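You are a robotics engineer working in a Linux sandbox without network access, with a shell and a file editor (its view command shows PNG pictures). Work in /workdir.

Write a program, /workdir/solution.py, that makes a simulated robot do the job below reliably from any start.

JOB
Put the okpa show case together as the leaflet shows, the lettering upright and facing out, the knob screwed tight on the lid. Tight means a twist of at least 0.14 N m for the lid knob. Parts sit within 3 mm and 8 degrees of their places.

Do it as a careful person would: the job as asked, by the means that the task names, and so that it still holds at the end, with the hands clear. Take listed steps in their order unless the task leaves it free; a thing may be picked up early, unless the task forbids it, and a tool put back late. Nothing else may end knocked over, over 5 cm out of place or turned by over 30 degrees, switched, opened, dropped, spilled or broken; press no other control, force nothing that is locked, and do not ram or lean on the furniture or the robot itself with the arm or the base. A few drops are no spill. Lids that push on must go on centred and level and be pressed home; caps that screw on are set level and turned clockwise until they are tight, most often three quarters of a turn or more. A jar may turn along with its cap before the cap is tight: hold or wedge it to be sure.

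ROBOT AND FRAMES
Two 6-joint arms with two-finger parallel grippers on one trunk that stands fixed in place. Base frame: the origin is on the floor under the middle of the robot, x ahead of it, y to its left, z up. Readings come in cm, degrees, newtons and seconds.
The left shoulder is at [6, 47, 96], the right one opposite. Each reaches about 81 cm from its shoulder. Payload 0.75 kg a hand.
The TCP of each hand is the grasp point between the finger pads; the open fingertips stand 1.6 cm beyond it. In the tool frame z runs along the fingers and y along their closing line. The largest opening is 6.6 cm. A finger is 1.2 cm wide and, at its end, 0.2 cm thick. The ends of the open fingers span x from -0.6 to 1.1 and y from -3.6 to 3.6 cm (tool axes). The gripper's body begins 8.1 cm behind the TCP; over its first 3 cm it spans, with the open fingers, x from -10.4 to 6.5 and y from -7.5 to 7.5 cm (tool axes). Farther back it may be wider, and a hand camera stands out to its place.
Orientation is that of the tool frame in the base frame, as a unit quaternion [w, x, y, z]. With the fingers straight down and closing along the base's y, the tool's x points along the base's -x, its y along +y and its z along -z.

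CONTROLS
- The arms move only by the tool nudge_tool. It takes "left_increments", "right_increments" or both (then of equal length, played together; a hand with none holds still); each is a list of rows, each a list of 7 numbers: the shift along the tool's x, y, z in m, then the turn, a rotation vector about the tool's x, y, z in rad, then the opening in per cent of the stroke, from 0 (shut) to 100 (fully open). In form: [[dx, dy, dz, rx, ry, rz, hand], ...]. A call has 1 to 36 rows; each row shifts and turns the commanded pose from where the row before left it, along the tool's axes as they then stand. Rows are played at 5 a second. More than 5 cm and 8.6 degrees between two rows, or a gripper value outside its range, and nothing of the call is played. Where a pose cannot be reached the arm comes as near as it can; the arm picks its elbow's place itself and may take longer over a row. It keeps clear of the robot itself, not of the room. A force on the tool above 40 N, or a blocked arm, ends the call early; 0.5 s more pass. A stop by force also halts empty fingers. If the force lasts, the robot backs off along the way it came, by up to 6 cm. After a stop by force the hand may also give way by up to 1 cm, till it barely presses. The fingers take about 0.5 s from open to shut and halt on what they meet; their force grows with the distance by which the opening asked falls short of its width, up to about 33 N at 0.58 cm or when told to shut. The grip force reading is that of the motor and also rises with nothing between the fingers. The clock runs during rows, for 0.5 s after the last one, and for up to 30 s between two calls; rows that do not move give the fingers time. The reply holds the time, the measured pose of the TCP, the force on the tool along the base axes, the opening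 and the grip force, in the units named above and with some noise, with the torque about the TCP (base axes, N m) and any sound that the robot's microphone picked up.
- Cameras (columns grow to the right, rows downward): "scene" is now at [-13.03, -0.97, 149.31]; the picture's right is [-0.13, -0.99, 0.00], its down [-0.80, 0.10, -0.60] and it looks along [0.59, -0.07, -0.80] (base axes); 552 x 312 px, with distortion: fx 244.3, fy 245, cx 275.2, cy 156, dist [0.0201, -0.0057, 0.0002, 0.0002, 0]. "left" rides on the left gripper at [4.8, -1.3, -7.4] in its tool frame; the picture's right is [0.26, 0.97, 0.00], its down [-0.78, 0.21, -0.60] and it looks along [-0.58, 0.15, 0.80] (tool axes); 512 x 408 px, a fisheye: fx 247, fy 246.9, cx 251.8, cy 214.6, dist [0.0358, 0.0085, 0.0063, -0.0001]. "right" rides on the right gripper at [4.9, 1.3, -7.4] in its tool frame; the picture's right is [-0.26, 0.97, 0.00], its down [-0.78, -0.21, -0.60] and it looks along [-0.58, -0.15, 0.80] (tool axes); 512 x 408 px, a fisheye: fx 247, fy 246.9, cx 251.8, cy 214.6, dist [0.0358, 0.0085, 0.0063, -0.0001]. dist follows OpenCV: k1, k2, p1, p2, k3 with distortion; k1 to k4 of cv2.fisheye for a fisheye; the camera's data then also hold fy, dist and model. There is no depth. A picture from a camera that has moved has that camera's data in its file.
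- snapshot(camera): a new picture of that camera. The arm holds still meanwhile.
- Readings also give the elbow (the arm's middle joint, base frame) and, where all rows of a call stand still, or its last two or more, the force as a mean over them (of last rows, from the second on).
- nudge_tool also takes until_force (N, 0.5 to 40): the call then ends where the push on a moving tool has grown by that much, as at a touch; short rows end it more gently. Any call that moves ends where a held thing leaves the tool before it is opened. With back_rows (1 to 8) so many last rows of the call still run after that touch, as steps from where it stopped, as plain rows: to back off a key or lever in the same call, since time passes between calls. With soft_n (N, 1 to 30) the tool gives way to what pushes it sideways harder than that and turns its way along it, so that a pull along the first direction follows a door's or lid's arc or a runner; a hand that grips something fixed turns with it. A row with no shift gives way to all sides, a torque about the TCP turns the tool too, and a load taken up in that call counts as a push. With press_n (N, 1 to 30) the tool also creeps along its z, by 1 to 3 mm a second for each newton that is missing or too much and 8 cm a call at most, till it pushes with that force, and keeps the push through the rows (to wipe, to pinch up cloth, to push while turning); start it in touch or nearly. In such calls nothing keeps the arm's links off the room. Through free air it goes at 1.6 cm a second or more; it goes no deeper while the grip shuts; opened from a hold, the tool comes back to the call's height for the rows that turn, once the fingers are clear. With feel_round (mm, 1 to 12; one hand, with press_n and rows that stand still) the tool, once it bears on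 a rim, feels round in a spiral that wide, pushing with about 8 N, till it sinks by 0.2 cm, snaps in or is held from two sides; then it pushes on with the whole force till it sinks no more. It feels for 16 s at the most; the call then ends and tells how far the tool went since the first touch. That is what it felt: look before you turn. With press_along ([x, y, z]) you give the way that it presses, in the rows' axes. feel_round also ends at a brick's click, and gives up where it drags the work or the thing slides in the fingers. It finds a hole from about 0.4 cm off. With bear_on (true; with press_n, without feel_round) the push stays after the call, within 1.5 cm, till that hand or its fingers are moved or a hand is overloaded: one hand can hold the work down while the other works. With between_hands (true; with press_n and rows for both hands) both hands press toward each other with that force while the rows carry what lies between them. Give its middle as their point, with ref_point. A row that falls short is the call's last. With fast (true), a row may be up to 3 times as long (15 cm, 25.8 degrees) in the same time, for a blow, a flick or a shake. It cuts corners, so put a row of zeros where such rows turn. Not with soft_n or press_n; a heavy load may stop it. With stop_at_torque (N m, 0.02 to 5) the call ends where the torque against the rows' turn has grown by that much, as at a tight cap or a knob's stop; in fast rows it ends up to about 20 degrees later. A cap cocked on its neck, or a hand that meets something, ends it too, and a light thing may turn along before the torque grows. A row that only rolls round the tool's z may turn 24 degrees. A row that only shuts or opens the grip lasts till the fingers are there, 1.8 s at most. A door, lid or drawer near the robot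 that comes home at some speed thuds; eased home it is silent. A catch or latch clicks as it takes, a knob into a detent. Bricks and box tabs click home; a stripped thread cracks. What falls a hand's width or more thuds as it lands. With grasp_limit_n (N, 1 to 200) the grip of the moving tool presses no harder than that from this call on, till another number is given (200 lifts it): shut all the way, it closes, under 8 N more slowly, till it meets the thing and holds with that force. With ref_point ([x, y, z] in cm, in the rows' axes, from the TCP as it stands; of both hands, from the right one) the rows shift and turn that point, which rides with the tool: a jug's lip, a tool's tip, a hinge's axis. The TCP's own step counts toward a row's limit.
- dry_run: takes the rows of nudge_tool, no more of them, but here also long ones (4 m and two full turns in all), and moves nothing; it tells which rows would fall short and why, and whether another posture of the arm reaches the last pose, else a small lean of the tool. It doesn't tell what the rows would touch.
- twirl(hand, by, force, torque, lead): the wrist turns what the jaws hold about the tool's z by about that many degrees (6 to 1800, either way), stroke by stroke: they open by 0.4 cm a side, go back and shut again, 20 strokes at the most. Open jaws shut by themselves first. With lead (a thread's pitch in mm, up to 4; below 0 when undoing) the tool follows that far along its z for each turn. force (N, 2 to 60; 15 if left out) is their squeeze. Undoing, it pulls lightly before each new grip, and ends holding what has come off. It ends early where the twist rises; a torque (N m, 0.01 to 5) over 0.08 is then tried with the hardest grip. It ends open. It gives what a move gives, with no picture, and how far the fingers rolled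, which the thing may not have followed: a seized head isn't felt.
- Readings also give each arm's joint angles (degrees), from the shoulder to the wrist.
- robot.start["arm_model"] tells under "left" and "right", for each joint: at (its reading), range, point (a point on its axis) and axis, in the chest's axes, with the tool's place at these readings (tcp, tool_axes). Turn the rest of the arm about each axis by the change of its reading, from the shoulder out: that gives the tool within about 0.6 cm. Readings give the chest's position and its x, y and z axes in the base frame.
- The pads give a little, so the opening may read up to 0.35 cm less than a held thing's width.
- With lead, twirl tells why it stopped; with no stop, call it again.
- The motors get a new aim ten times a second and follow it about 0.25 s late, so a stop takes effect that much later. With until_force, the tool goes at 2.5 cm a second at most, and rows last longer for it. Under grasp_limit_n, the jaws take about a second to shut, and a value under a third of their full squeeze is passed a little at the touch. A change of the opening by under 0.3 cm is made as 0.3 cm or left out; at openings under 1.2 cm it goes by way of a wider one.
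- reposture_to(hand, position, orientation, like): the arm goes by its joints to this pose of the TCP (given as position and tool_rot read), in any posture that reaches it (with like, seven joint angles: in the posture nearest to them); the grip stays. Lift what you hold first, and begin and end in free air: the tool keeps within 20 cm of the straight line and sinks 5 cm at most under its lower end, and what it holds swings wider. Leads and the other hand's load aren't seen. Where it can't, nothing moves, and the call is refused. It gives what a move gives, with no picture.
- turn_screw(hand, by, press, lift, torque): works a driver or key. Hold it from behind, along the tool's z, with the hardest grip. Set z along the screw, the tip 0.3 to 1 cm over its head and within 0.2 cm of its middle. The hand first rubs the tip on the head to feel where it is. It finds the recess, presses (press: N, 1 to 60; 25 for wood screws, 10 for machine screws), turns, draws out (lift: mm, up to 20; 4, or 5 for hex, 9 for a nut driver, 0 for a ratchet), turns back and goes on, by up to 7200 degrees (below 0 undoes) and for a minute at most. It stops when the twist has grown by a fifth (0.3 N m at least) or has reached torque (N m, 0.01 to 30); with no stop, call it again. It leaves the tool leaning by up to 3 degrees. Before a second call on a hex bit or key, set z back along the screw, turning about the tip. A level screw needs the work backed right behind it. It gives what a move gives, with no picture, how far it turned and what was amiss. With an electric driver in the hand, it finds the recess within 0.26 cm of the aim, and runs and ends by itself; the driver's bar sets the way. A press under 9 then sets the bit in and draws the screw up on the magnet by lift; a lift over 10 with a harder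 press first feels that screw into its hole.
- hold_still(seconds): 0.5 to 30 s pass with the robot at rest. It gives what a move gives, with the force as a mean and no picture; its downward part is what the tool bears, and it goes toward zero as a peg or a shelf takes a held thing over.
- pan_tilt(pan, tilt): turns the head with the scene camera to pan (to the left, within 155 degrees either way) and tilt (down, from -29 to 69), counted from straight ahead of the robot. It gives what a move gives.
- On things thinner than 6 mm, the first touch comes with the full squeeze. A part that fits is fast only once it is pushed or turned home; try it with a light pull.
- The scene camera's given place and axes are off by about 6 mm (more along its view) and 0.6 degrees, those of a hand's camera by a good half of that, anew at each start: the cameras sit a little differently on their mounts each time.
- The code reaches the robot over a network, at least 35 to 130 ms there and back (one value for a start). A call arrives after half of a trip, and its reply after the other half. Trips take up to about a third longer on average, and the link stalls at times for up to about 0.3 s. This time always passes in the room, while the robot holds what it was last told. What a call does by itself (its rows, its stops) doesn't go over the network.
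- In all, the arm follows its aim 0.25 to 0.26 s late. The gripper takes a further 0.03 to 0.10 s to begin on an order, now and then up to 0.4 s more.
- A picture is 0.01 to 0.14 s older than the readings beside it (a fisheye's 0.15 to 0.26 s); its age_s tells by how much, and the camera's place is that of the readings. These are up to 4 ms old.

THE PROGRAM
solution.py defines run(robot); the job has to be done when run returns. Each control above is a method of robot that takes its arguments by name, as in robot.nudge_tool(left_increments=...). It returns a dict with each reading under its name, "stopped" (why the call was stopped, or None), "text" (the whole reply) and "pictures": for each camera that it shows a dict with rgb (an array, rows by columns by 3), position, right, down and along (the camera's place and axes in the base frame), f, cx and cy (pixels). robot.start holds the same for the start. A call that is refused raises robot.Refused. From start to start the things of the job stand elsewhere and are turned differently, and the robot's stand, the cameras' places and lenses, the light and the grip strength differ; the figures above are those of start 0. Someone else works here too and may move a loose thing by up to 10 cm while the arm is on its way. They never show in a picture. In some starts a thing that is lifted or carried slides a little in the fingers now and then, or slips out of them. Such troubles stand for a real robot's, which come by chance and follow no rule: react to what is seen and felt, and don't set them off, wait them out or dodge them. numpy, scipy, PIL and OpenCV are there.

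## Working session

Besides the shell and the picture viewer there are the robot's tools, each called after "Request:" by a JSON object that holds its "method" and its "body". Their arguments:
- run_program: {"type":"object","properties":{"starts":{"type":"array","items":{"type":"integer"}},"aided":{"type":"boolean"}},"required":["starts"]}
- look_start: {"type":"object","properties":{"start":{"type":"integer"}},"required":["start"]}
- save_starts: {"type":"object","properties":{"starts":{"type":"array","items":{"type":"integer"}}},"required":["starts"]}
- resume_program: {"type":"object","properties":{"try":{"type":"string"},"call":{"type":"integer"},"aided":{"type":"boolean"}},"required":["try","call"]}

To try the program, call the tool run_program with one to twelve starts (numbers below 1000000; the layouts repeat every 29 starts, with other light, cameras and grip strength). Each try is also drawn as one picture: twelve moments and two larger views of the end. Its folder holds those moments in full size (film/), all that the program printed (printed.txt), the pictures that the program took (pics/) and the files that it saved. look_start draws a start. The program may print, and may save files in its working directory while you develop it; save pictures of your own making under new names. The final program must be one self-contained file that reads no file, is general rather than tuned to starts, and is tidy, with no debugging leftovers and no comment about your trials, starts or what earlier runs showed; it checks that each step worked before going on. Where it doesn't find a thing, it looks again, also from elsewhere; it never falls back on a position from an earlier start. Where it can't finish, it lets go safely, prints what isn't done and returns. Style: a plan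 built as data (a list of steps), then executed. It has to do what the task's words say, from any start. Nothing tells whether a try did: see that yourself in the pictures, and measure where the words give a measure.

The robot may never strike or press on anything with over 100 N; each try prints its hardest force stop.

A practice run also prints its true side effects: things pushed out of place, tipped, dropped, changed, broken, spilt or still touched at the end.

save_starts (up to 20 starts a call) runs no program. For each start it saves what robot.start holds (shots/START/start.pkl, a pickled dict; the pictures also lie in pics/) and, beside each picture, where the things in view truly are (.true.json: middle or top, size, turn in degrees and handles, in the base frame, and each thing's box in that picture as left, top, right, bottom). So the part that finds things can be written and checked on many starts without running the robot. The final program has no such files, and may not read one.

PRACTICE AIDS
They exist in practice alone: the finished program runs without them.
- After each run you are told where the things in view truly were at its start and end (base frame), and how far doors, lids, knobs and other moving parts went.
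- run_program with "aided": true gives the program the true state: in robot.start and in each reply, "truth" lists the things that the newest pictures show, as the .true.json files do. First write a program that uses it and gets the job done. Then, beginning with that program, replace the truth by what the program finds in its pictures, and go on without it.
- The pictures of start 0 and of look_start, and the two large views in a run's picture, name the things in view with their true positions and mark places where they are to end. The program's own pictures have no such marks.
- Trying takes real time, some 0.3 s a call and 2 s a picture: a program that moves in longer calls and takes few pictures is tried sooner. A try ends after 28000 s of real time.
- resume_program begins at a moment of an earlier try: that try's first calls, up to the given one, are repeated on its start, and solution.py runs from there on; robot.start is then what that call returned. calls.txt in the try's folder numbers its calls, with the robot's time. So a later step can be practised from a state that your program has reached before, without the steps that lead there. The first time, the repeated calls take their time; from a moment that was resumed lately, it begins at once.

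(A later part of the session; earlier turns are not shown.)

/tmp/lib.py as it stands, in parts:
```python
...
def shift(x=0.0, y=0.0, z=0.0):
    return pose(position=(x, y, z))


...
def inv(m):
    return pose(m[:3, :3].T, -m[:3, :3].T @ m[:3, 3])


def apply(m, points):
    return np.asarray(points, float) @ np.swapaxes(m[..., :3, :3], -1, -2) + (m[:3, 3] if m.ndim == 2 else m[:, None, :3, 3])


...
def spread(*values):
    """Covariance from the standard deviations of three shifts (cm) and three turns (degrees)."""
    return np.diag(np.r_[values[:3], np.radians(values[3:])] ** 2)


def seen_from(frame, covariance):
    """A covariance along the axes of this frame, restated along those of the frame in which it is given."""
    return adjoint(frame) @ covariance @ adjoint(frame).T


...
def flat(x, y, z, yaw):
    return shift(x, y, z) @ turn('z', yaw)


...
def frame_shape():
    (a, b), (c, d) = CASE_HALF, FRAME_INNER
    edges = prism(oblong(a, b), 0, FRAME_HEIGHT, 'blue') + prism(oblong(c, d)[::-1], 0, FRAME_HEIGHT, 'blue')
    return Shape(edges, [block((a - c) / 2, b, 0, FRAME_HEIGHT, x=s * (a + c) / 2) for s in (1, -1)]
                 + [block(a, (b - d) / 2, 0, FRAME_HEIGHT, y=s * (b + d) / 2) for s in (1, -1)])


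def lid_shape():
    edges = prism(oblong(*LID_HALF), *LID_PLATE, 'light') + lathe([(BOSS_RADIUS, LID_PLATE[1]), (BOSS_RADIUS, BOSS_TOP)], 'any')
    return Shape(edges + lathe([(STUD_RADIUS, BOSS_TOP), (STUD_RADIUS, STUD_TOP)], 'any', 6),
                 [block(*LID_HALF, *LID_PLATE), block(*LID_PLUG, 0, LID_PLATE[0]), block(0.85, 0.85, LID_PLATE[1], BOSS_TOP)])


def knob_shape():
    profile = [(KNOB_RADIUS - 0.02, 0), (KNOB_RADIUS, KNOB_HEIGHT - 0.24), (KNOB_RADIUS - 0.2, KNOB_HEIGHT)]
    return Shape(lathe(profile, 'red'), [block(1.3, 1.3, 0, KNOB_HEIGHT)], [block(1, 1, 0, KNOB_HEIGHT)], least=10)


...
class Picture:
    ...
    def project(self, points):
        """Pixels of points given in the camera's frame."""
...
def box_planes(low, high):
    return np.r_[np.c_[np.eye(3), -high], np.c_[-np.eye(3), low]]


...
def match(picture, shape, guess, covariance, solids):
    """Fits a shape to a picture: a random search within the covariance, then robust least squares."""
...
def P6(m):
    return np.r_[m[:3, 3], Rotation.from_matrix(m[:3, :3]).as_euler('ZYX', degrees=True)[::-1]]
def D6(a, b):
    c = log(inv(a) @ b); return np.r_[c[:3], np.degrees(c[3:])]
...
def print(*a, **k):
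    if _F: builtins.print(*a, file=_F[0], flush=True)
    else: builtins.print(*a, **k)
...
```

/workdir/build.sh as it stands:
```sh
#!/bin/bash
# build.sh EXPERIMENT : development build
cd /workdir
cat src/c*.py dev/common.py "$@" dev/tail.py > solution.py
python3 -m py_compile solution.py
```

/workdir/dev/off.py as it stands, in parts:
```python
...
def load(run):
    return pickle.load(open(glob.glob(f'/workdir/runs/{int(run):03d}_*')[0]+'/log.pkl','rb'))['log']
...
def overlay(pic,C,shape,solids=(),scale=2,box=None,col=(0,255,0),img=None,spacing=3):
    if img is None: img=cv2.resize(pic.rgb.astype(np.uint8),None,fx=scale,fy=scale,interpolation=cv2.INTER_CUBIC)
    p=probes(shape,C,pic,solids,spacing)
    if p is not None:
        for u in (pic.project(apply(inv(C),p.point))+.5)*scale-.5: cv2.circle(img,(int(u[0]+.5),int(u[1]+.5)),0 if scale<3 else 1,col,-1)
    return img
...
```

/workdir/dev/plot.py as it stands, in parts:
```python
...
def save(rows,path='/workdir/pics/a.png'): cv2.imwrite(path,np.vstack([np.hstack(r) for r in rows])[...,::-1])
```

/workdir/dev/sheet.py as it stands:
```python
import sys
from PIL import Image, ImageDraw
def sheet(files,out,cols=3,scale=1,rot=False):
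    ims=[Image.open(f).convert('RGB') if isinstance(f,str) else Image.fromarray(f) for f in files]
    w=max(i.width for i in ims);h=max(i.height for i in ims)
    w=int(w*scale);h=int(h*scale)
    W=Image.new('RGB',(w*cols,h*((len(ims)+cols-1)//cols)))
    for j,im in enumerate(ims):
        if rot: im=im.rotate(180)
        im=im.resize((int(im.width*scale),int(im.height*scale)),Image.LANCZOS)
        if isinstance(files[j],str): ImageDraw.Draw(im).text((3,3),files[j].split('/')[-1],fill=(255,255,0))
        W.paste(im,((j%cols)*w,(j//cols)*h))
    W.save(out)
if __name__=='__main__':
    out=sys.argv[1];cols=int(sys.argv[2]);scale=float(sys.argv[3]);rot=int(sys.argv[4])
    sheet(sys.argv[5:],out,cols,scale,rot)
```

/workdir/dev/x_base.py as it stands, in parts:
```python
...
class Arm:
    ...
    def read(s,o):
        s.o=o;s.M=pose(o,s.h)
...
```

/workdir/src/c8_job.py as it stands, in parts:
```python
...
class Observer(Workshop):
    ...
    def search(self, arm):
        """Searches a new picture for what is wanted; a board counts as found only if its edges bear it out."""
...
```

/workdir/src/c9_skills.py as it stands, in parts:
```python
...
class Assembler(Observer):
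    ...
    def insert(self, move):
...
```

View /workdir/pics/a.png

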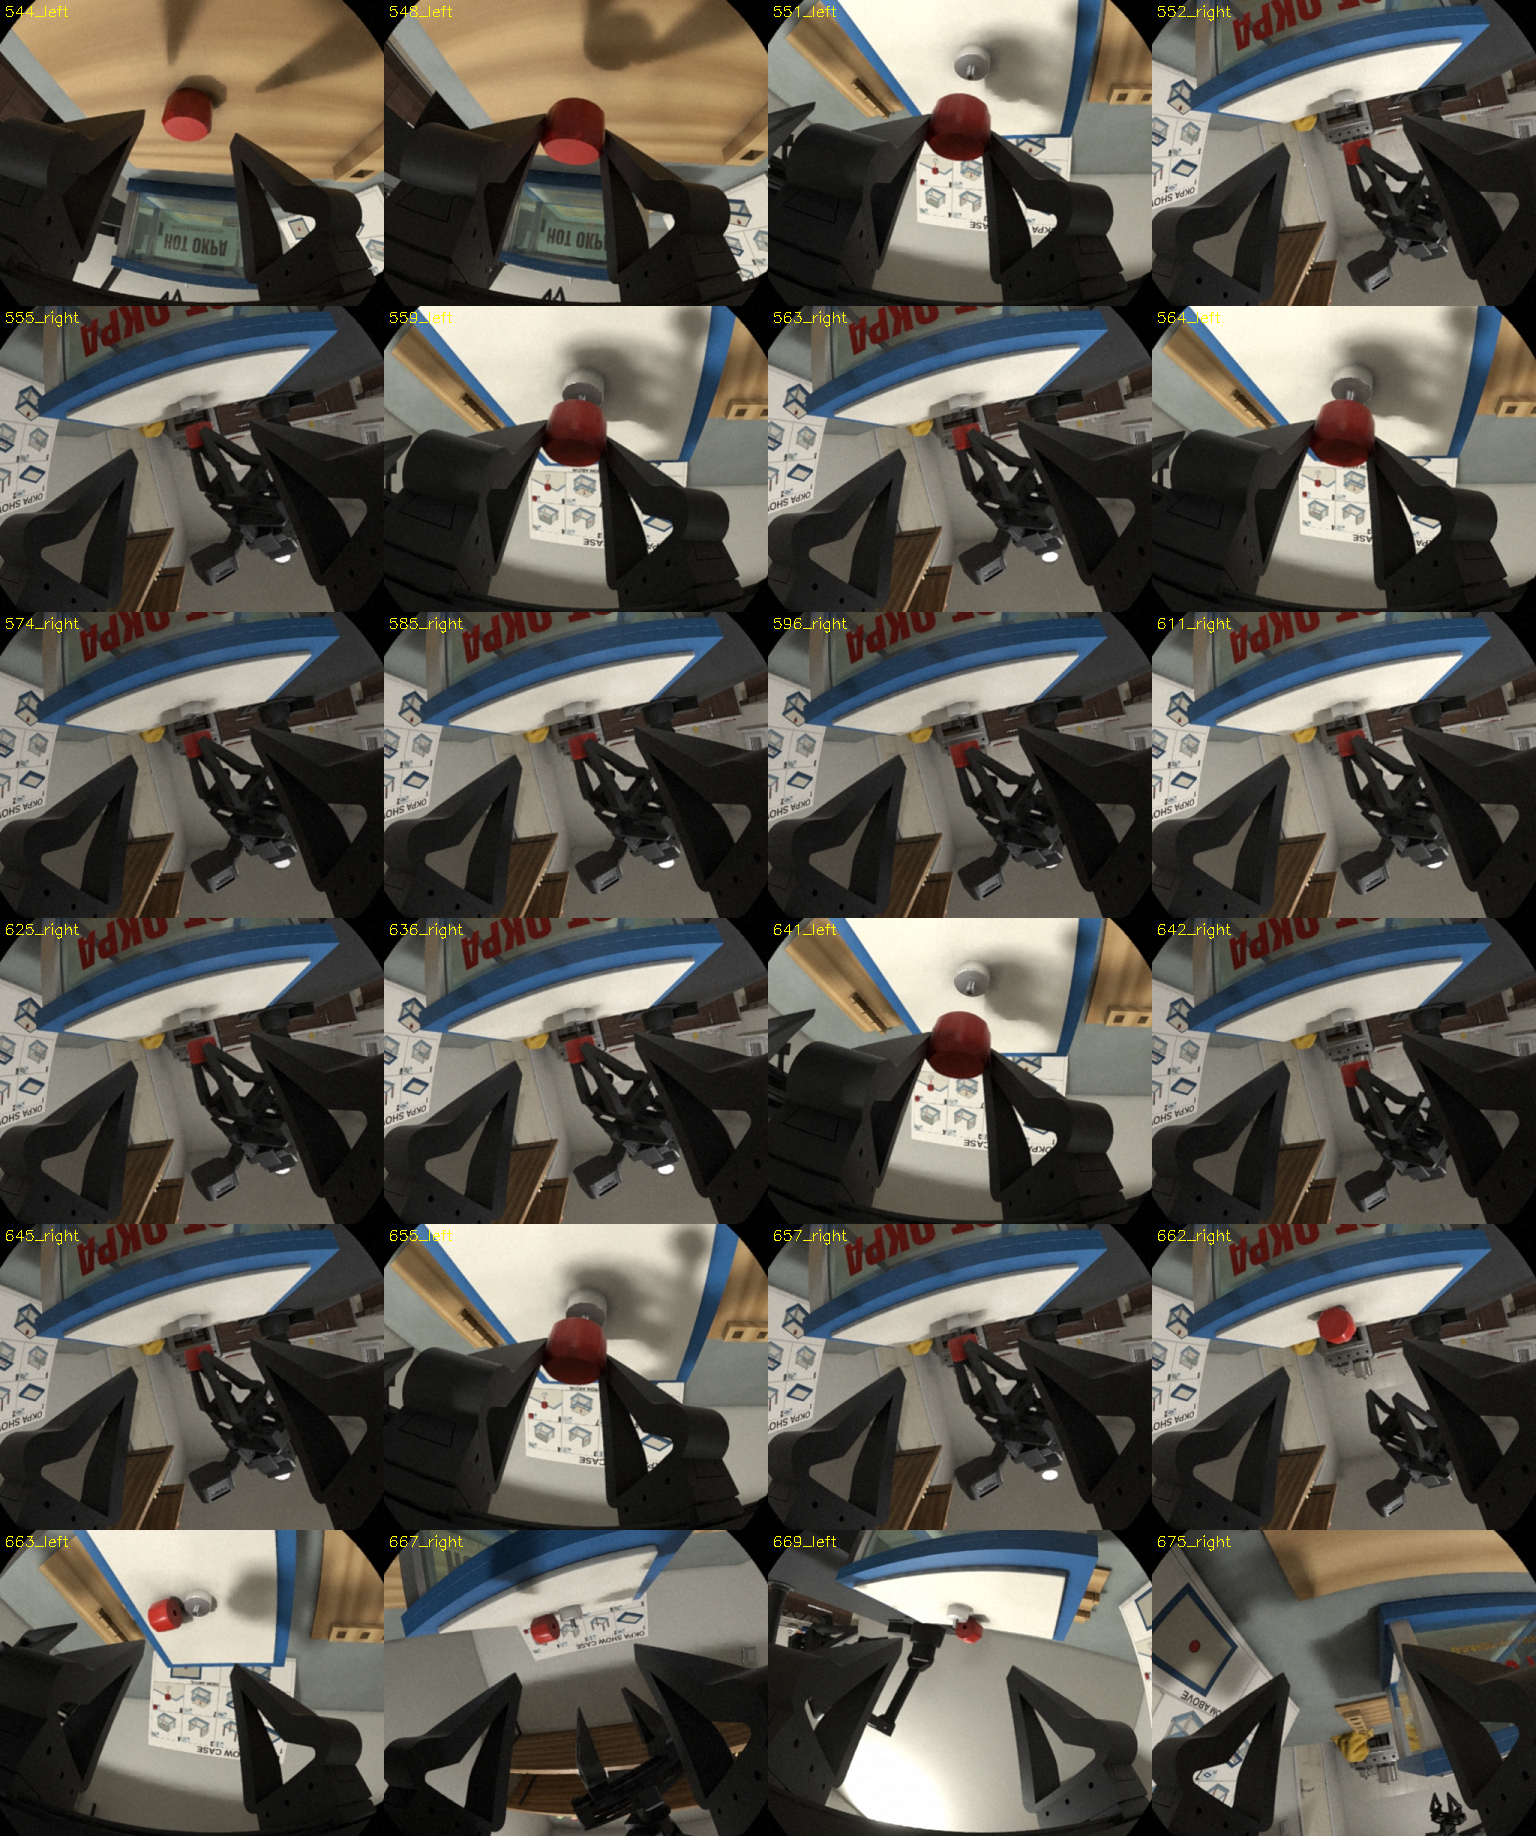

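```bash
cd /workdir && python3 - <<'E'
import glob,numpy as np,cv2
from PIL import Image
ims=[]
for n in [557,559,571,582,593,604,617,633,649,655,555,563,574,585,607,621,636,657]:
    f=glob.glob(f'runs/047_start139/pics/{n}_*.png')[0];im=np.array(Image.open(f).convert('RGB'))
    im=im[70:220,195:320] if 'left' in f else im[110:200,222:297]
    if 'right' in f: im=np.uint8(255*(im/255)**0.6)
    im=cv2.resize(im,(250,300),interpolation=cv2.INTER_CUBIC);cv2.putText(im,str(n),(4,16),0,.5,(0,0,255),2);ims.append(im)
Image.fromarray(np.vstack([np.hstack(ims[i:i+6]) for i in range(0,18,6)])).save('pics/a.png')
E
cat dev/common.py | head -70; cat dev/tail.py; cat dev/exp.sh; cat dev/off.py
```

```text
def truths(o):
    out=[]
    for t in o.get('truth') or []:
        if 'size' in t and not any(u['name']==t['name'] and u['centre']==t['centre'] for u in out): out.append(t)
    return out
def aided_things(r):
    w=r.world;T=truths(r.link.start);table=Thing(w,'table',None,shift(0,0,74),spread(.001,.001,.05,.01,.01,.01))
    out={}
    def add(n,t,sh,yaw=0): out[n]=Thing(w,n,table,flat(*t['centre'][:2],t['foot_top_z'][0]-74,t['yaw']+yaw),spread(.05,.05,.05,.05,.05,.4),sh)
    g=lambda n:[t for t in T if t['name']==n]
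    for n,k,sh in(('plinth','show case plinth',plinth_shape()),('frame','top frame',frame_shape()),('lid','show case lid',lid_shape()),('knob','lid knob',knob_shape()),('front','lettered pane',pane_shape(LONG_PANE)),('back','long plain pane',pane_shape(LONG_PANE))):
        if g(k): add(n,g(k)[0],sh)
    for i,t in enumerate(sorted(g('corner post'),key=lambda t:t['centre'][1])): add(f'post{i}',t,post_shape())
    for i,t in enumerate(sorted(g('short pane'),key=lambda t:t['centre'][0])): add(f'short{i}',t,pane_shape(SHORT_PANE))
    out['table']=table
    return out
def jgo(r,arm,*tools):
    for t in tools: assert stretch(t,arm.side)<59.8,(stretch(t,arm.side),P6(t))
    r.follow({arm:paced([inverse(arm.read,arm.side)]+[arm.posture(t) for t in tools],arm.side)})
def at(x,y,z,az=0,tilt=0,roll=0): return shift(x,y,z)@pointing(az,tilt,roll)
def settle(r,arm,goal,n=3,tol=.12):
    for i in range(n):
        d=D6(goal,arm.pose)
        if np.linalg.norm(d[:3])<tol and np.linalg.norm(d[3:])<.6: break
        r.glide(arm,goal,.7)
    print('  settle',arm.name,i,D6(goal,arm.pose))
def r2(d): d=np.radians(d);return np.array([[np.cos(d),-np.sin(d)],[np.sin(d),np.cos(d)]])
def aided_init(j,T,tight=False):
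    g=lambda n:[t for t in T if t['name']==n];w=j.world;cov=spread(.1,.1,.02,.03,.03,.6)
    ps=sorted(g('corner post'),key=lambda t:t['centre'][1]);ya=ps[0]['yaw']
    L=np.mean([p['centre'][:2] for p in ps],0)-r2(ya)@[12.55,1.5];w.put(j.boards[0],j.table,flat(*L,0,ya),cov)
    p=g('lettered pane')[0];yb=p['yaw']+90;R=np.array(p['centre'][:2])-r2(yb)@[3.6,0];w.put(j.boards[1],j.table,flat(*R,0,yb),cov)
    for n,x in(('show case plinth',j.plinth),('top frame',j.frame),('show case lid',j.lid),('lid knob',j.knob)):
        t=g(n)[0];w.put(x,j.table,flat(*t['centre'][:2],t['foot_top_z'][0]-74,t['yaw']),cov)
    w.put(j.leaflet,j.table,flat((L[0]+R[0])/2+21,(L[1]+R[1])/2,0,0),cov)
def describe(t):
    if t is None: return 'NONE'
    def gs(h):
        g=h.grasp;return '%s tilt %.0f%s at %s c%.1f%s'%(h.arm.name[0],np.degrees(np.arccos(-g[2,2].clip(-1,1))),'^' if g[2,0]>.01 else '',np.round(g[:3,3],1),h.cost,' drop %.0f'%h.drop if h.drop else '')
    return '%-13s cost %.1f seat %s | '%(t.part.name,t.cost,None if t.seat is None else np.round(t.seat[:2,3],1))+gs(t.pick)+(' c%.1f d%.0f'%(t.place.cost,t.place.drop) if t.relay is None else ' => '+gs(t.place)+' via %s'%np.round(P6(t.relay)[[0,1,5]]))
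def tr(link,part):
    T=[u for u in truths(link.last) if part.name.split()[-1] in u['name'] and 'board' not in u['name']]
    T=sorted(T,key=lambda u:np.linalg.norm(np.array(u['centre'][:2])-part.pose[:2,3]))[:1]
    return [{k:v for k,v in u.items() if k not in('box','size')} for u in T]
def errs(j,T):
    out='';g=lambda n:[t for t in T if t['name']==n]
    for x,n,dy in((j.boards[0],'post board',90),(j.boards[1],'pane board',90),(j.plinth,'show case plinth',0),(j.frame,'top frame',0),(j.lid,'show case lid',0),(j.knob,'lid knob',None)):
        if not x.present: out+=' %s:LOST'%n.split()[-1][:3];continue
        if not g(n): continue
        t=g(n)[0];d=np.linalg.norm(x.pose[:2,3]-t['centre'][:2]);a=0 if dy is None else wrap(heading(x.pose)-t['yaw']-dy,180)
        out+=' %s %.1f,%.0f%s'%(n.replace('show case ','')[:3],d,a,' BAD' if d>2.5 or abs(a)>6 else '')
    return out


# ---- development harness
import pickle, time, os, traceback
np.set_printoptions(precision=2, suppress=True, linewidth=190)
class Logged:
    def __init__(s, r):
        s.r = r; s.start = r.start; s.Refused = r.Refused; s.log = [('start', {}, r.start)]; s.truth = {}; s.note(r.start)
    def note(s, o):
        s.last = o
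        for t in o.get('truth') or []: pass
    def __getattr__(s, n):
        def f(**k):
            o = getattr(s.r, n)(**k); s.log.append((n, k, o)); s.note(o)
            odd = [l for l in o['text'].split('\n') if not l.startswith(('t:', 'left_', 'right_', 'chest', 'head')) and 'allow a turn' not in l]
            if odd and n != 'snapshot' and VERBOSE: print('  !!', len(s.log) - 1, n, o['stopped'], odd)
            return o
        return f
VERBOSE = True
SEEN = []
def _seen(self, picture, camera, thing, result):
    n = len(LINK.log) - 1
    if result is None:
        SEEN.append((n, camera.name, thing.name, None, None, False)); return
    SEEN.append((n, camera.name, thing.name, picture.project(apply(inv(result.camera), result.probe.point)), result.found, result.good))
    if VERBOSE > 1 or not result.good: print('   see', n, camera.name[0], thing.name, '%.2f %d' % (result.share, result.found.sum()), result.good)
def _jumped(self, camera, thing, jump, best):
    print('   wide', len(LINK.log) - 1, camera.name[0], thing.name, 'same' if jump is thing.local else 'JUMP', '%.2f' % best.share, D6(thing.pose, camera.pose @ inv(best.camera)))
World.seen, World.jumped = _seen, _jumped
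def P6(m):
    return np.r_[m[:3, 3], Rotation.from_matrix(m[:3, :3]).as_euler('ZYX', degrees=True)[::-1]]
def D6(a, b):
    c = log(inv(a) @ b); return np.r_[c[:3], np.degrees(c[3:])]
def S6(c):
    return np.sqrt(np.diag(c)) * [1, 1, 1, 57.3, 57.3, 57.3]
import builtins
_F = []
def print(*a, **k):
    if _F: builtins.print(*a, file=_F[0], flush=True)
    else: builtins.print(*a, **k)
_run = run
def run(robot):
    global LINK
    _F.append(open('dev.txt', 'w'))
    LINK = Logged(robot)
    try: globals().get('main', _run)(LINK)
    except Exception as e: print(traceback.format_exc()); builtins.print(len(LINK.log) - 1, repr(e)[:150])
    finally: pickle.dump(dict(log=LINK.log, seen=SEEN), open('log.pkl', 'wb'))
def done(job, step):
    print('DONE', len(LINK.log) - 1, step.task, 'cpu %.0f' % time.process_time())
    for p in job.parts:
        if p.seat is not None and not hasattr(p, 'told'): p.told = 1; print('  truth', tr(LINK, p), P6(p.pose))
    checkpoint(job)
def troubled(job, step, trouble):
    print('TROUBLE', len(LINK.log) - 1, [f.name for f in traceback.extract_tb(trouble.__traceback__)][1:])
    builtins.print(len(LINK.log) - 1, step.task[:22], '-', str(trouble)[:70])
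    checkpoint(job)

import sys, io, types
class _U(pickle.Unpickler):
    def find_class(s, m, n): return globals()[n] if m == 'sol' else super().find_class(m, n)
def checkpoint(j):
    mod = sys.modules.setdefault('sol', types.ModuleType('sol'))
    for n, c in list(globals().items()):
        if isinstance(c, type) and c.__module__ in (__name__, 'sol'): c.__module__ = 'sol'; setattr(mod, n, c)
    link, j.link = j.link, None
    n = len(link.log) - 1 + getattr(j, 'base_call', 0)
    pickle.dump(j, open(f'state{n}.pkl', 'wb')); j.link = link
    pass
def restore(link, blob, n):
    import base64, zlib
    j = _U(io.BytesIO(zlib.decompress(base64.b85decode(blob)))).load(); j.link = link; j.base_call = n
    return j
#!/bin/bash
# exp.sh RUNDIR CALL EXP: development build that starts from a saved state
cd /workdir
python3 - "$1" "$2" <<'P' > /tmp/blob.py
import sys,zlib,base64
print('BLOB=%r;CALL=%s'%(base64.b85encode(zlib.compress(open(f'runs/{sys.argv[1]}/state{sys.argv[2]}.pkl','rb').read())),sys.argv[2]))
P
./build.sh /tmp/blob.py $3
"""offline helpers: exec the development build and walk a log"""
import glob,pickle,sys,os
os.chdir('/workdir');sys.path.insert(0,'/workdir/dev')
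_src=''.join(open(f).read() for f in sorted(glob.glob('src/c*.py'))+['dev/common.py','dev/tail.py'])
open('/tmp/lib.py','w').write(_src);sys.path.insert(0,'/tmp')
import lib
from lib import *
from builtins import print
from sheet import sheet
def load(run):
    return pickle.load(open(glob.glob(f'/workdir/runs/{int(run):03d}_*')[0]+'/log.pkl','rb'))['log']
class Fake:
    Refused=Exception
    def __init__(s,start): s.start=start;s.log=[0]
def offline(log):
    lib.LINK=Fake(log[0][2]);lib.VERBOSE=0;World.seen=World.jumped=lambda *a:None
    return Robot(lib.LINK)
def overlay(pic,C,shape,solids=(),scale=2,box=None,col=(0,255,0),img=None,spacing=3):
    if img is None: img=cv2.resize(pic.rgb.astype(np.uint8),None,fx=scale,fy=scale,interpolation=cv2.INTER_CUBIC)
    p=probes(shape,C,pic,solids,spacing)
    if p is not None:
        for u in (pic.project(apply(inv(C),p.point))+.5)*scale-.5: cv2.circle(img,(int(u[0]+.5),int(u[1]+.5)),0 if scale<3 else 1,col,-1)
    return img
def dims(make,d,views,its=8,sd=.15,verbose=True):
    """views: (picture, C, cov, other solids)"""
    d=np.array(d,float);d0=d.copy()
    for it in range(its):
        H=np.eye(len(d))/sd**2;g=-(d-d0)/sd**2;sh=make(d);st=[];out=[]
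        for pic,C,cov,sol in views:
            so=sol+[box_planes(*b) for b in sh.screens]
            m=match(pic,sh,C,cov,so)
            if m is None or m.found.sum()<10: out.append(None);continue
            out.append(m);p=m.probe;px,n,offs,G,L=scan(pic,m.camera,p,3);e,q=nearest_edges(offs,G,L)
            t=np.array([np.linalg.norm(x-sh.edges[k].start)/np.linalg.norm(sh.edges[k].end-sh.edges[k].start) for x,k in zip(p.point,p.edge)])
            def pr(s,x):
                P=np.array([s.edges[k].start*(1-u)+s.edges[k].end*u for k,u in zip(p.edge,t)]);return (pic.project(apply(inv(m.camera@exp(x)),P))*n).sum(1)
            b=pr(sh,np.zeros(6));Jd=np.array([pr(make(d+1e-4*v),np.zeros(6))-b for v in np.eye(len(d))]).T/1e-4;Jc=np.array([pr(sh,1e-5*v)-b for v in np.eye(6)]).T/1e-5
            w=np.minimum(1,8/np.bincount(p.edge)[p.edge])*q**2/(1+(e/(1.5 if it<3 else .7))**2)**2/.3**2;pri=np.linalg.inv(cov)
            Hc=Jc.T@(Jc*w[:,None])+pri;Xc=Jc.T@(Jd*w[:,None])
            H+=Jd.T@(Jd*w[:,None])-Xc.T@np.linalg.solve(Hc,Xc);g+=Jd.T@(w*e)-Xc.T@np.linalg.solve(Hc,Jc.T@(w*e)-pri@log(inv(C)@m.camera))
            st.append((m.share,np.sqrt(np.mean(e[m.found]**2))))
        d=d+np.linalg.solve(H,g)
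        if verbose and it in(0,its-2,its-1): print(np.round(d,3).tolist(),np.mean(st,0),len(st))
    print(' sd',np.round(np.sqrt(np.diag(np.linalg.inv(H))),3).tolist());return d,out

_logs={}
def state(run,n):
    """job, and the log of that run"""
    import io
    j=lib._U(open(f'/workdir/runs/{run}/state{n}.pkl','rb')).load()
    if run not in _logs: _logs[run]=pickle.load(open(f'/workdir/runs/{run}/log.pkl','rb'))['log']
    lib.LINK=j.link=Fake(_logs[run][0][2]);return j,_logs[run]
def picture_at(log,n):
    while log[n][0]!='snapshot': n-=1
    c=log[n][1]['camera'];return Picture(log[n][2]['pictures'][c]),c
```

View /workdir/pics/a.png

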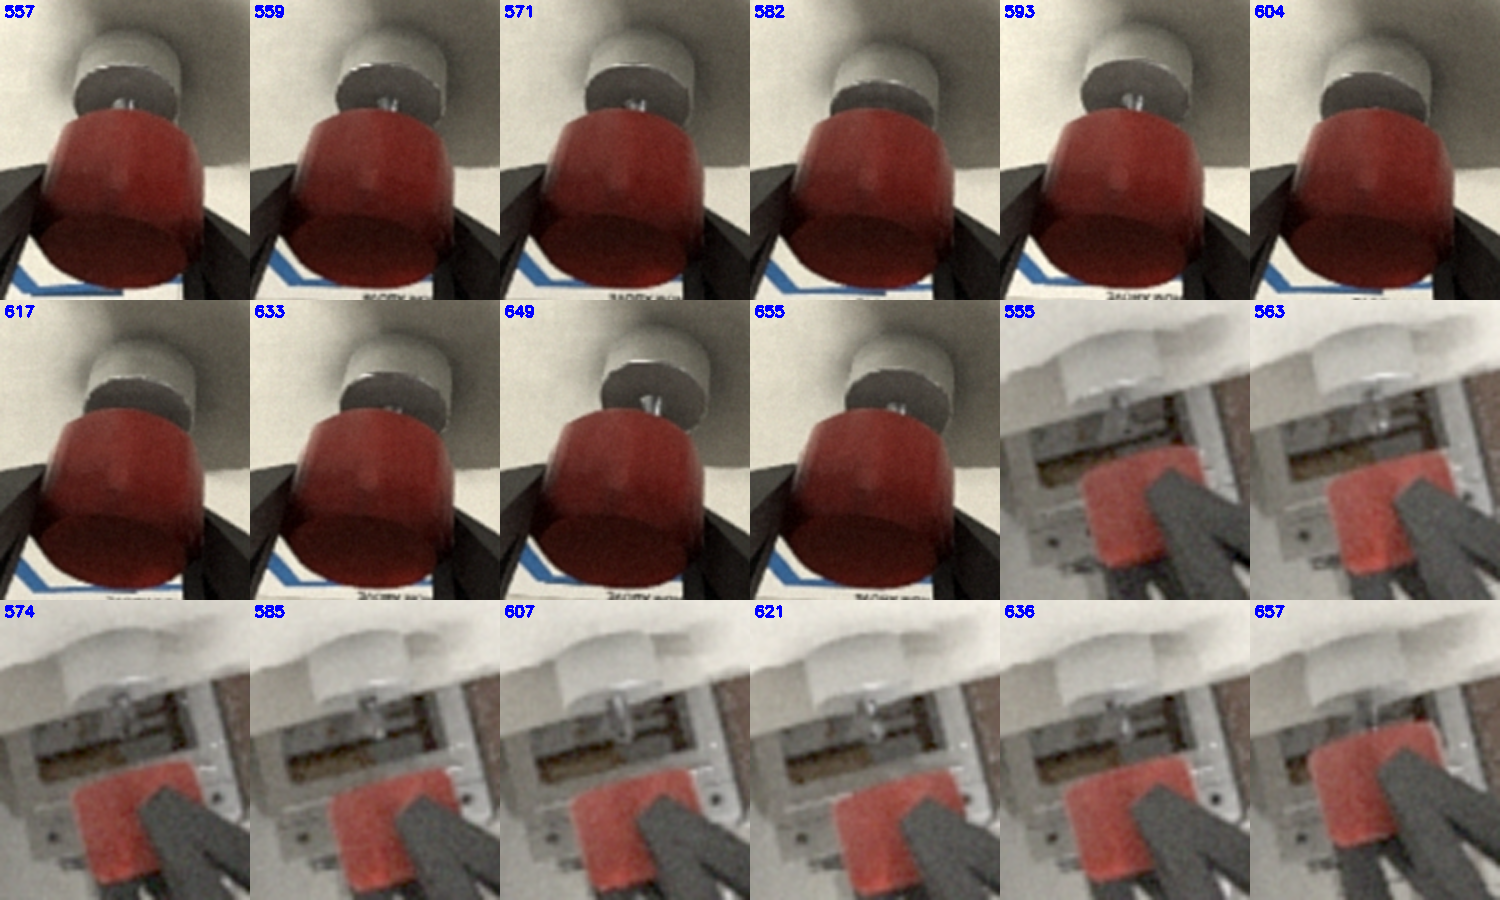

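```bash
cd /workdir && ./build.sh && cat > dev/t139.py <<'E'
import sys;sys.path.insert(0,'/workdir/dev')
from off import *
import json
from PIL import Image
lib.VERBOSE=0
def pic(n):
    f=glob.glob(f'runs/047_start139/pics/{n}_*.png')[0];d=json.load(open(f[:-3]+'json'));d['rgb']=np.array(Image.open(f).convert('RGB'));return Picture(d)
lid=flat(37.5,-7.2,90.4,2);frame=flat(37.4,-7.2,89.3,2);ims=[]
for n in map(int,sys.argv[1:]):
    p=pic(n);sh=lid_shape();fr=frame_shape();C=inv(frame)@p.given
    sol=[box_planes(*b) for b in fr.screens]+[box_planes(*b)@inv(inv(frame)@lid) for b in sh.screens]
    m=match(p,fr,C,spread(1.5,1.5,1.5,4,4,4),sol);m=match(p,fr,m.camera,spread(.3,.3,.3,1,1,1),sol)
    C=inv(lid)@frame@m.camera;sol2=[s@inv(frame)@lid for s in sol]
    k=match(p,sh,C,spread(.3,.3,.3,1,1,1),sol2)
    print(n,'frame %.2f lid %.2f'%(m.share,k.share),D6(inv(C),inv(k.camera)))
    im=overlay(p,m.camera,fr,sol,2);im=overlay(p,k.camera,sh,sol2,2,col=(255,0,255),img=im);ims.append(im[:500])
Image.fromarray(np.vstack(ims)).save('pics/a.png')
E
OMP_NUM_THREADS=1 python3 dev/t139.py 559 617 563
```

```text
559 frame 0.63 lid 0.59 [-0.04  0.06 -0.04  0.11  0.09 -0.16]
617 frame 0.65 lid 0.56 [-0.02  0.05 -0.03  0.31  0.05 -0.09]
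563 frame 0.97 lid 0.61 [-0.01  0.15 -0.05 -0.15  0.18  0.15]
```

View /workdir/pics/a.png

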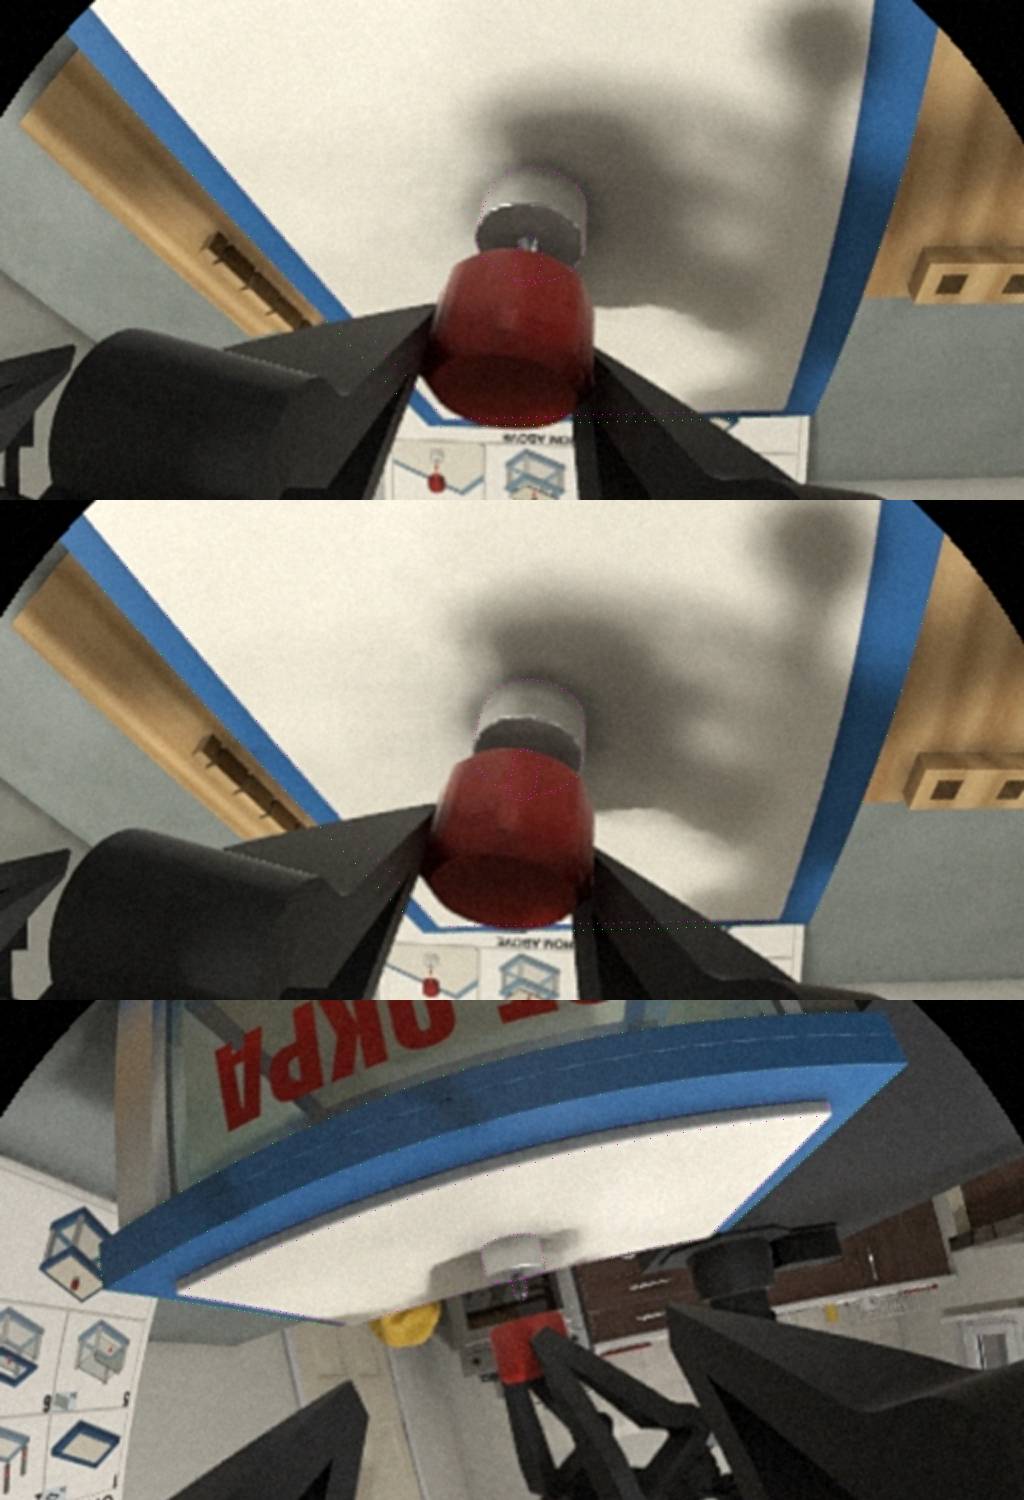

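Request:
{"method": "run_program", "body": {"starts": [139], "aided": true}}

```text
start 139: the program ran to its end; ended at 921 s after 566 calls; force stops 0; side effects: none; picture: runs/048_start139/film.png
truly, at the start (base frame, cm): show case plinth middle [44.6, -7.5, 75.3], turned -178.0 degrees; corner post middle [55.6, 36.4, 82.6], turned 94.0 degrees; corner post middle [56.0, 30.5, 82.6], turned -86.0 degrees; corner post middle [56.4, 24.5, 82.6], turned -176.0 degrees; corner post middle [56.8, 18.5, 82.6], turned 4.0 degrees; top frame middle [38.3, 24.7, 75.8], turned -86.0 degrees; lettered pane middle [46.8, -33.8, 81.2], turned -87.0 degrees; short pane middle [50.5, -33.6, 81.2], turned -87.0 degrees; short pane middle [54.2, -33.4, 81.2], turned -87.0 degrees; long plain pane middle [57.9, -33.1, 81.2], turned -87.0 degrees; show case lid middle [37.8, -40.7, 76.8], turned -87.0 degrees; lid knob middle [38.4, 24.2, 76.1], turned 94.0 degrees; pane board middle [43.2, -33.9, 75.5], turned -87.0 degrees; post board middle [43.8, 25.1, 75.3], turned -86.0 degrees
truly, at the end (base frame, cm): show case plinth middle [37.0, -7.3, 75.3], turned -179.0 degrees; corner post middle [25.7, -15.5, 82.3], turned 1.0 degrees; corner post middle [25.4, 0.6, 82.3], turned -89.0 degrees; corner post middle [48.4, 1.0, 82.3], turned -179.0 degrees; top frame middle [37.0, -7.2, 90.2], turned 1.0 degrees; lettered pane middle [37.2, -15.3, 82.9], turned 1.0 degrees; short pane middle [25.5, -7.4, 82.9], turned -89.0 degrees; long plain pane middle [36.9, 0.8, 82.9], turned -179.0 degrees; show case lid middle [37.0, -7.1, 92.3], turned 1.0 degrees; lid knob middle [37.0, -7.1, 94.3], turned 170.0 degrees; pane board middle [43.2, -33.9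, 75.5], turned -87.0 degrees; post board middle [43.8, 25.1, 75.3], turned -86.0 degrees; yellow t-shirt middle [60.0, 54.4, 77.5], its own corners (two of the hem, then the upper outer ends) [[59.5, 46.3, 74.2], [57.7, 53.9, 74.1], [69.8, 56.0, 74.1], [52.7, 48.3, 74.3]], the middle of its top edge [65.3, 63.6, 74.2], 17% lying open
92 stand post 2 in the pl - the post has shifted in the fingers
293 slide in the plain lon - the plain pane has shifted in the fingers
344 slide in the lettered  - the lettered pane has shifted in the fingers
415 lay the lid in the fra - the arm stopped on its way: stopped in row 10 (right hand): the held t
```

```bash
cd /workdir && cat > dev/t139.py <<'E'
import sys;sys.path.insert(0,'/workdir/dev')
from off import *
import json
from PIL import Image
lib.VERBOSE=0
def pic(n):
    f=glob.glob(f'runs/047_start139/pics/{n}_*.png')[0];d=json.load(open(f[:-3]+'json'));d['rgb']=np.array(Image.open(f).convert('RGB'));return Picture(d),f.split('_')[-1][0]
lid=flat(37.5,-7.2,90.4,2);frame=flat(37.4,-7.2,89.3,2);ims=[];last={}
kn=knob_shape()
for n in map(int,sys.argv[1:]):
    p,c=pic(n);sh=lid_shape();fr=frame_shape();C=inv(frame)@p.given
    sol=[box_planes(*b) for b in fr.screens]+[box_planes(*b)@inv(inv(frame)@lid) for b in sh.screens]
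    m=match(p,fr,C,spread(1.5,1.5,1.5,4,4,4),sol);m=match(p,fr,m.camera,spread(.3,.3,.3,1,1,1),sol)
    C=inv(lid)@frame@m.camera;sol2=[s@inv(frame)@lid for s in sol]
    k=match(p,sh,C,spread(.3,.3,.3,1,1,1),sol2)
    best=None
    for z in (3.6,4.2,5):
        eye=inv(shift(z=z))@k.camera
        q=match(p,kn,eye,seen_from(inv(eye),spread(.4,.4,.5,5,5,3)),[box_planes(*b) for b in kn.screens])
        if q is not None and (best is None or q.evidence>best.evidence): best=q
    K=k.camera@inv(best.camera)
    print(n,c,'lid %.2f knob %.2f'%(k.share,best.share),P6(K),'cam',k.camera[:3,3], 'given',P6(p.given)[:3])
    im=overlay(p,best.camera,kn,[],3,col=(0,255,0));im=overlay(p,k.camera,sh,sol2,3,col=(255,0,255),img=im)
    u=p.project(apply(inv(k.camera),[[0,0,4.2]]))[0]*3;x,y=int(u[0]),int(u[1]);im=im[max(0,y-200):y+200,x-150:x+150].copy();cv2.putText(im,str(n),(4,16),0,.5,(0,0,255),2);ims.append(cv2.resize(im,(300,400)))
while len(ims)%5: ims.append(ims[0]*0)
Image.fromarray(np.vstack([np.hstack(ims[i:i+5]) for i in range(0,len(ims),5)])).save('pics/a.png')
E
OMP_NUM_THREADS=1 python3 dev/t139.py 554 555 557 559 563 564 571 582 593 604 617 633 655 657 574
```

```text
554 l lid 0.56 knob 0.63 [-0.09  0.38  4.55 -0.1  -1.4   2.25] cam [-7.89  3.29 11.62] given [ 29.42  -4.55 101.38]
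555 r lid 0.56 knob 0.76 [-0.03  0.27  4.5  -1.2  -1.62  0.25] cam [ -1.44 -21.36   7.4 ] given [ 36.09 -28.06  97.18]
557 l lid 0.61 knob 0.64 [-0.01  0.18  4.58  2.42  0.32  2.81] cam [-7.69  2.91 11.76] given [ 29.56  -5.02 101.55]
559 l lid 0.59 knob 0.68 [ 0.02 -0.13  4.44  0.5  -0.33  4.04] cam [-7.63  3.14 11.39] given [ 29.64  -4.74 101.18]
563 r lid 0.61 knob 0.76 [ 0.12  0.12  4.85  0.76 -0.03  0.21] cam [ -1.37 -21.24   7.38] given [ 36.12 -27.95  97.14]
564 l lid 0.59 knob 0.68 [ 0.09 -0.12  4.84  0.36 -2.69 -1.29] cam [-7.69  3.3  11.65] given [ 29.58  -4.58 101.43]
571 l lid 0.59 knob 0.64 [ 0.05 -0.07  4.42 -0.38 -0.74  1.98] cam [-7.66  3.15 11.37] given [ 29.59  -4.83 101.17]
582 l lid 0.58 knob 0.58 [-0.23  0.05  4.23 -2.36  0.85  0.6 ] cam [-7.88  3.26 11.29] given [ 29.36  -4.71 100.99]
593 l lid 0.60 knob 0.61 [ 0.17 -0.01  4.44 -0.14  0.66 -0.97] cam [-7.51  3.17 11.37] given [ 29.75  -4.8  101.16]
604 l lid 0.59 knob 0.68 [-0.03  0.23  4.24  2.47 -0.49  4.43] cam [-7.66  3.28 11.28] given [ 29.67  -4.62 101.02]
617 l lid 0.56 knob 0.63 [-0.04  0.02  4.13  3.72 -2.71  3.72] cam [-7.73  3.13 11.07] given [ 29.51  -4.91 100.84]
633 l lid 0.55 knob 0.69 [-0.02 -0.17  4.2  -0.25 -0.35  0.28] cam [-7.75  3.05 11.08] given [ 29.53  -4.95 100.89]
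655 l lid 0.56 knob 0.67 [-0.17 -0.25  4.51 -0.37 -0.22  3.15] cam [-7.87  2.84 11.51] given [ 29.39  -5.16 101.27]
657 r lid 0.61 knob 0.76 [ 0.1   0.12  3.8  -0.12 -1.94 -0.59] cam [ -1.55 -21.08   7.19] given [ 36.02 -27.89  96.94]
574 r lid 0.59 knob 0.61 [ 0.19  0.09  4.93  1.41 -0.81  0.21] cam [ -1.44 -21.21   7.3 ] given [ 36.05 -27.96  97.05]
```

View /workdir/pics/a.png

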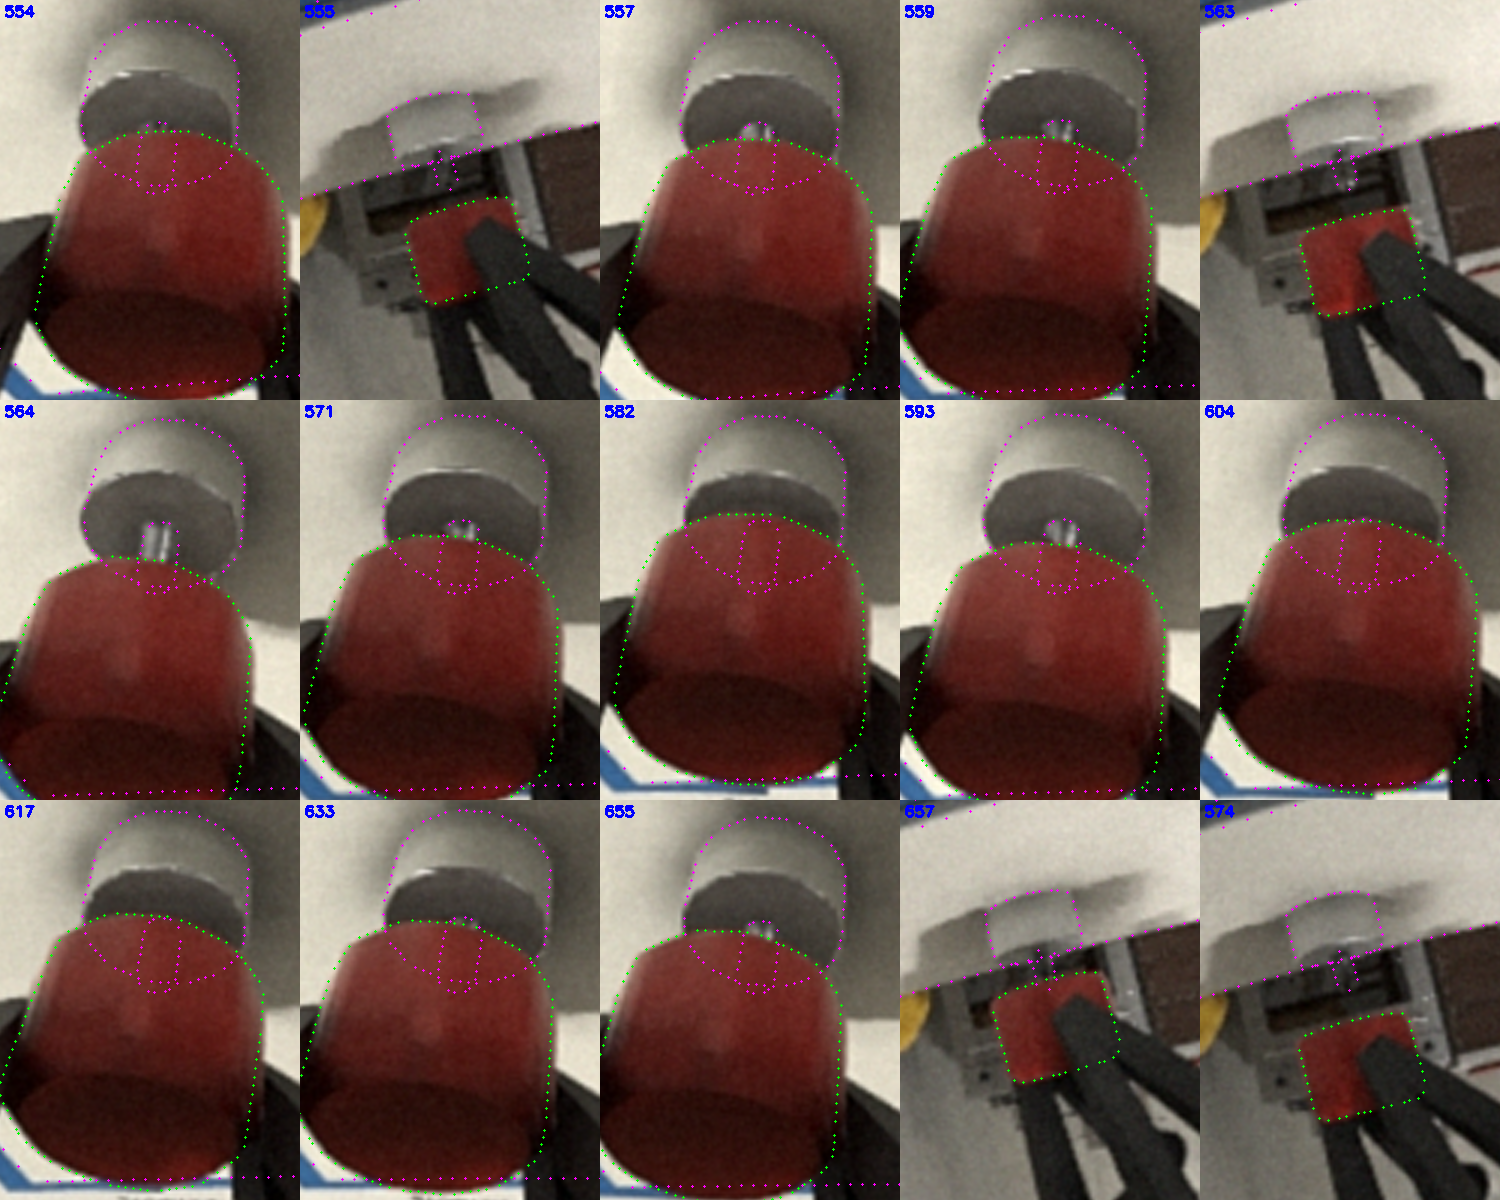

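```bash
cd /workdir && cat > dev/kd.py <<'E'
import glob,pickle,numpy as np,re,sys
for d in sorted(sum([glob.glob(f'/workdir/runs/{int(a):03d}_*') for a in sys.argv[1:]],[])):
    log=pickle.load(open(d+'/log.pkl','rb'))['log'];txt=open(d+'/dev.txt').read()
    a=re.search(r'DONE (\d+) lay the lid',txt);b=re.search(r'DONE (\d+) set the knob',txt)
    if not b: continue
    out=[]
    for i in range(int(a[1]),int(b[1])):
        n,k,o=log[i]
        if n!='snapshot': continue
        T={t['name']:t for t in o.get('truth') or [] if 'size' in t}
        if 'lid knob' in T and 'show case lid' in T:
            v=np.array(T['lid knob']['centre'])-T['show case lid']['centre']
            if np.hypot(*v[:2])<1 and v[2]<3.95:
                s='%s(%.1f %.1f %.1f t%d)'%(k['camera'][0],v[0],v[1],v[2]-3.1,T['lid knob']['tilt'])
                if not out or out[-1][1:]!=s[1:]: out.append(s)
    print(d[-8:],' '.join(out))
E
python3 dev/kd.py 43 48; for d in runs/046_* runs/047_*; do echo -n "$(basename $d | cut -c10-):$(wc -l < $d/calls.txt) "; done
```

```text
start113 l(-0.2 0.2 0.6 t0) l(0.0 0.1 0.4 t0) r(0.0 0.0 -0.7 t0)
start114 l(-0.2 -0.2 0.6 t0) l(-0.2 -0.1 0.2 t0) l(-0.1 -0.1 0.4 t0) r(0.0 0.0 -0.7 t0)
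start115 l(-0.1 0.0 0.7 t1) l(-0.1 0.0 0.6 t0) r(0.0 0.0 -0.7 t0)
start116 l(0.1 0.1 0.5 t0) l(0.0 0.1 0.4 t0) r(0.0 0.0 -0.7 t0)
start117 l(-0.2 0.1 0.7 t1) l(0.0 0.0 0.5 t1) l(0.0 0.0 0.3 t1) r(0.0 0.0 -0.7 t0)
start119 l(0.0 0.0 0.6 t0) l(-0.1 0.0 0.3 t0) r(0.0 0.0 -0.7 t0)
start120 l(-0.2 -0.1 0.6 t0) l(-0.2 -0.1 0.3 t1) l(-0.1 0.0 0.2 t1) r(0.0 0.0 -0.7 t0)
start121 l(0.1 0.0 0.8 t1) l(-0.1 0.1 0.2 t0) l(0.0 -0.1 0.3 t0) r(0.0 0.0 -0.7 t0)
start122 l(0.3 0.1 0.8 t0) l(0.0 0.1 0.7 t0) l(0.1 0.1 0.4 t0) l(-0.1 0.0 0.4 t1) r(0.0 0.0 -0.7 t0)
start123 l(0.5 0.0 0.7 t0) l(0.3 0.1 0.3 t0) l(-0.1 0.1 0.1 t0) r(0.0 0.0 -0.7 t0)
start124 l(0.0 0.0 0.6 t3) l(-0.1 0.0 0.2 t3) r(0.0 0.0 -0.7 t0)
start139 l(-0.2 -0.1 0.6 t0) r(-0.2 -0.1 0.5 t0) l(-0.1 -0.1 0.4 t3) l(0.0 0.0 0.4 t1) r(0.0 0.0 -0.7 t0)
125:529 126:518 127:600 128:550 129:518 130:526 131:538 132:532 133:522 134:505 135:576 136:542 137:522 138:579 139:676 140:543 141:519 142:533 143:535 144:537 145:530 146:589 147:517 148:512 
```

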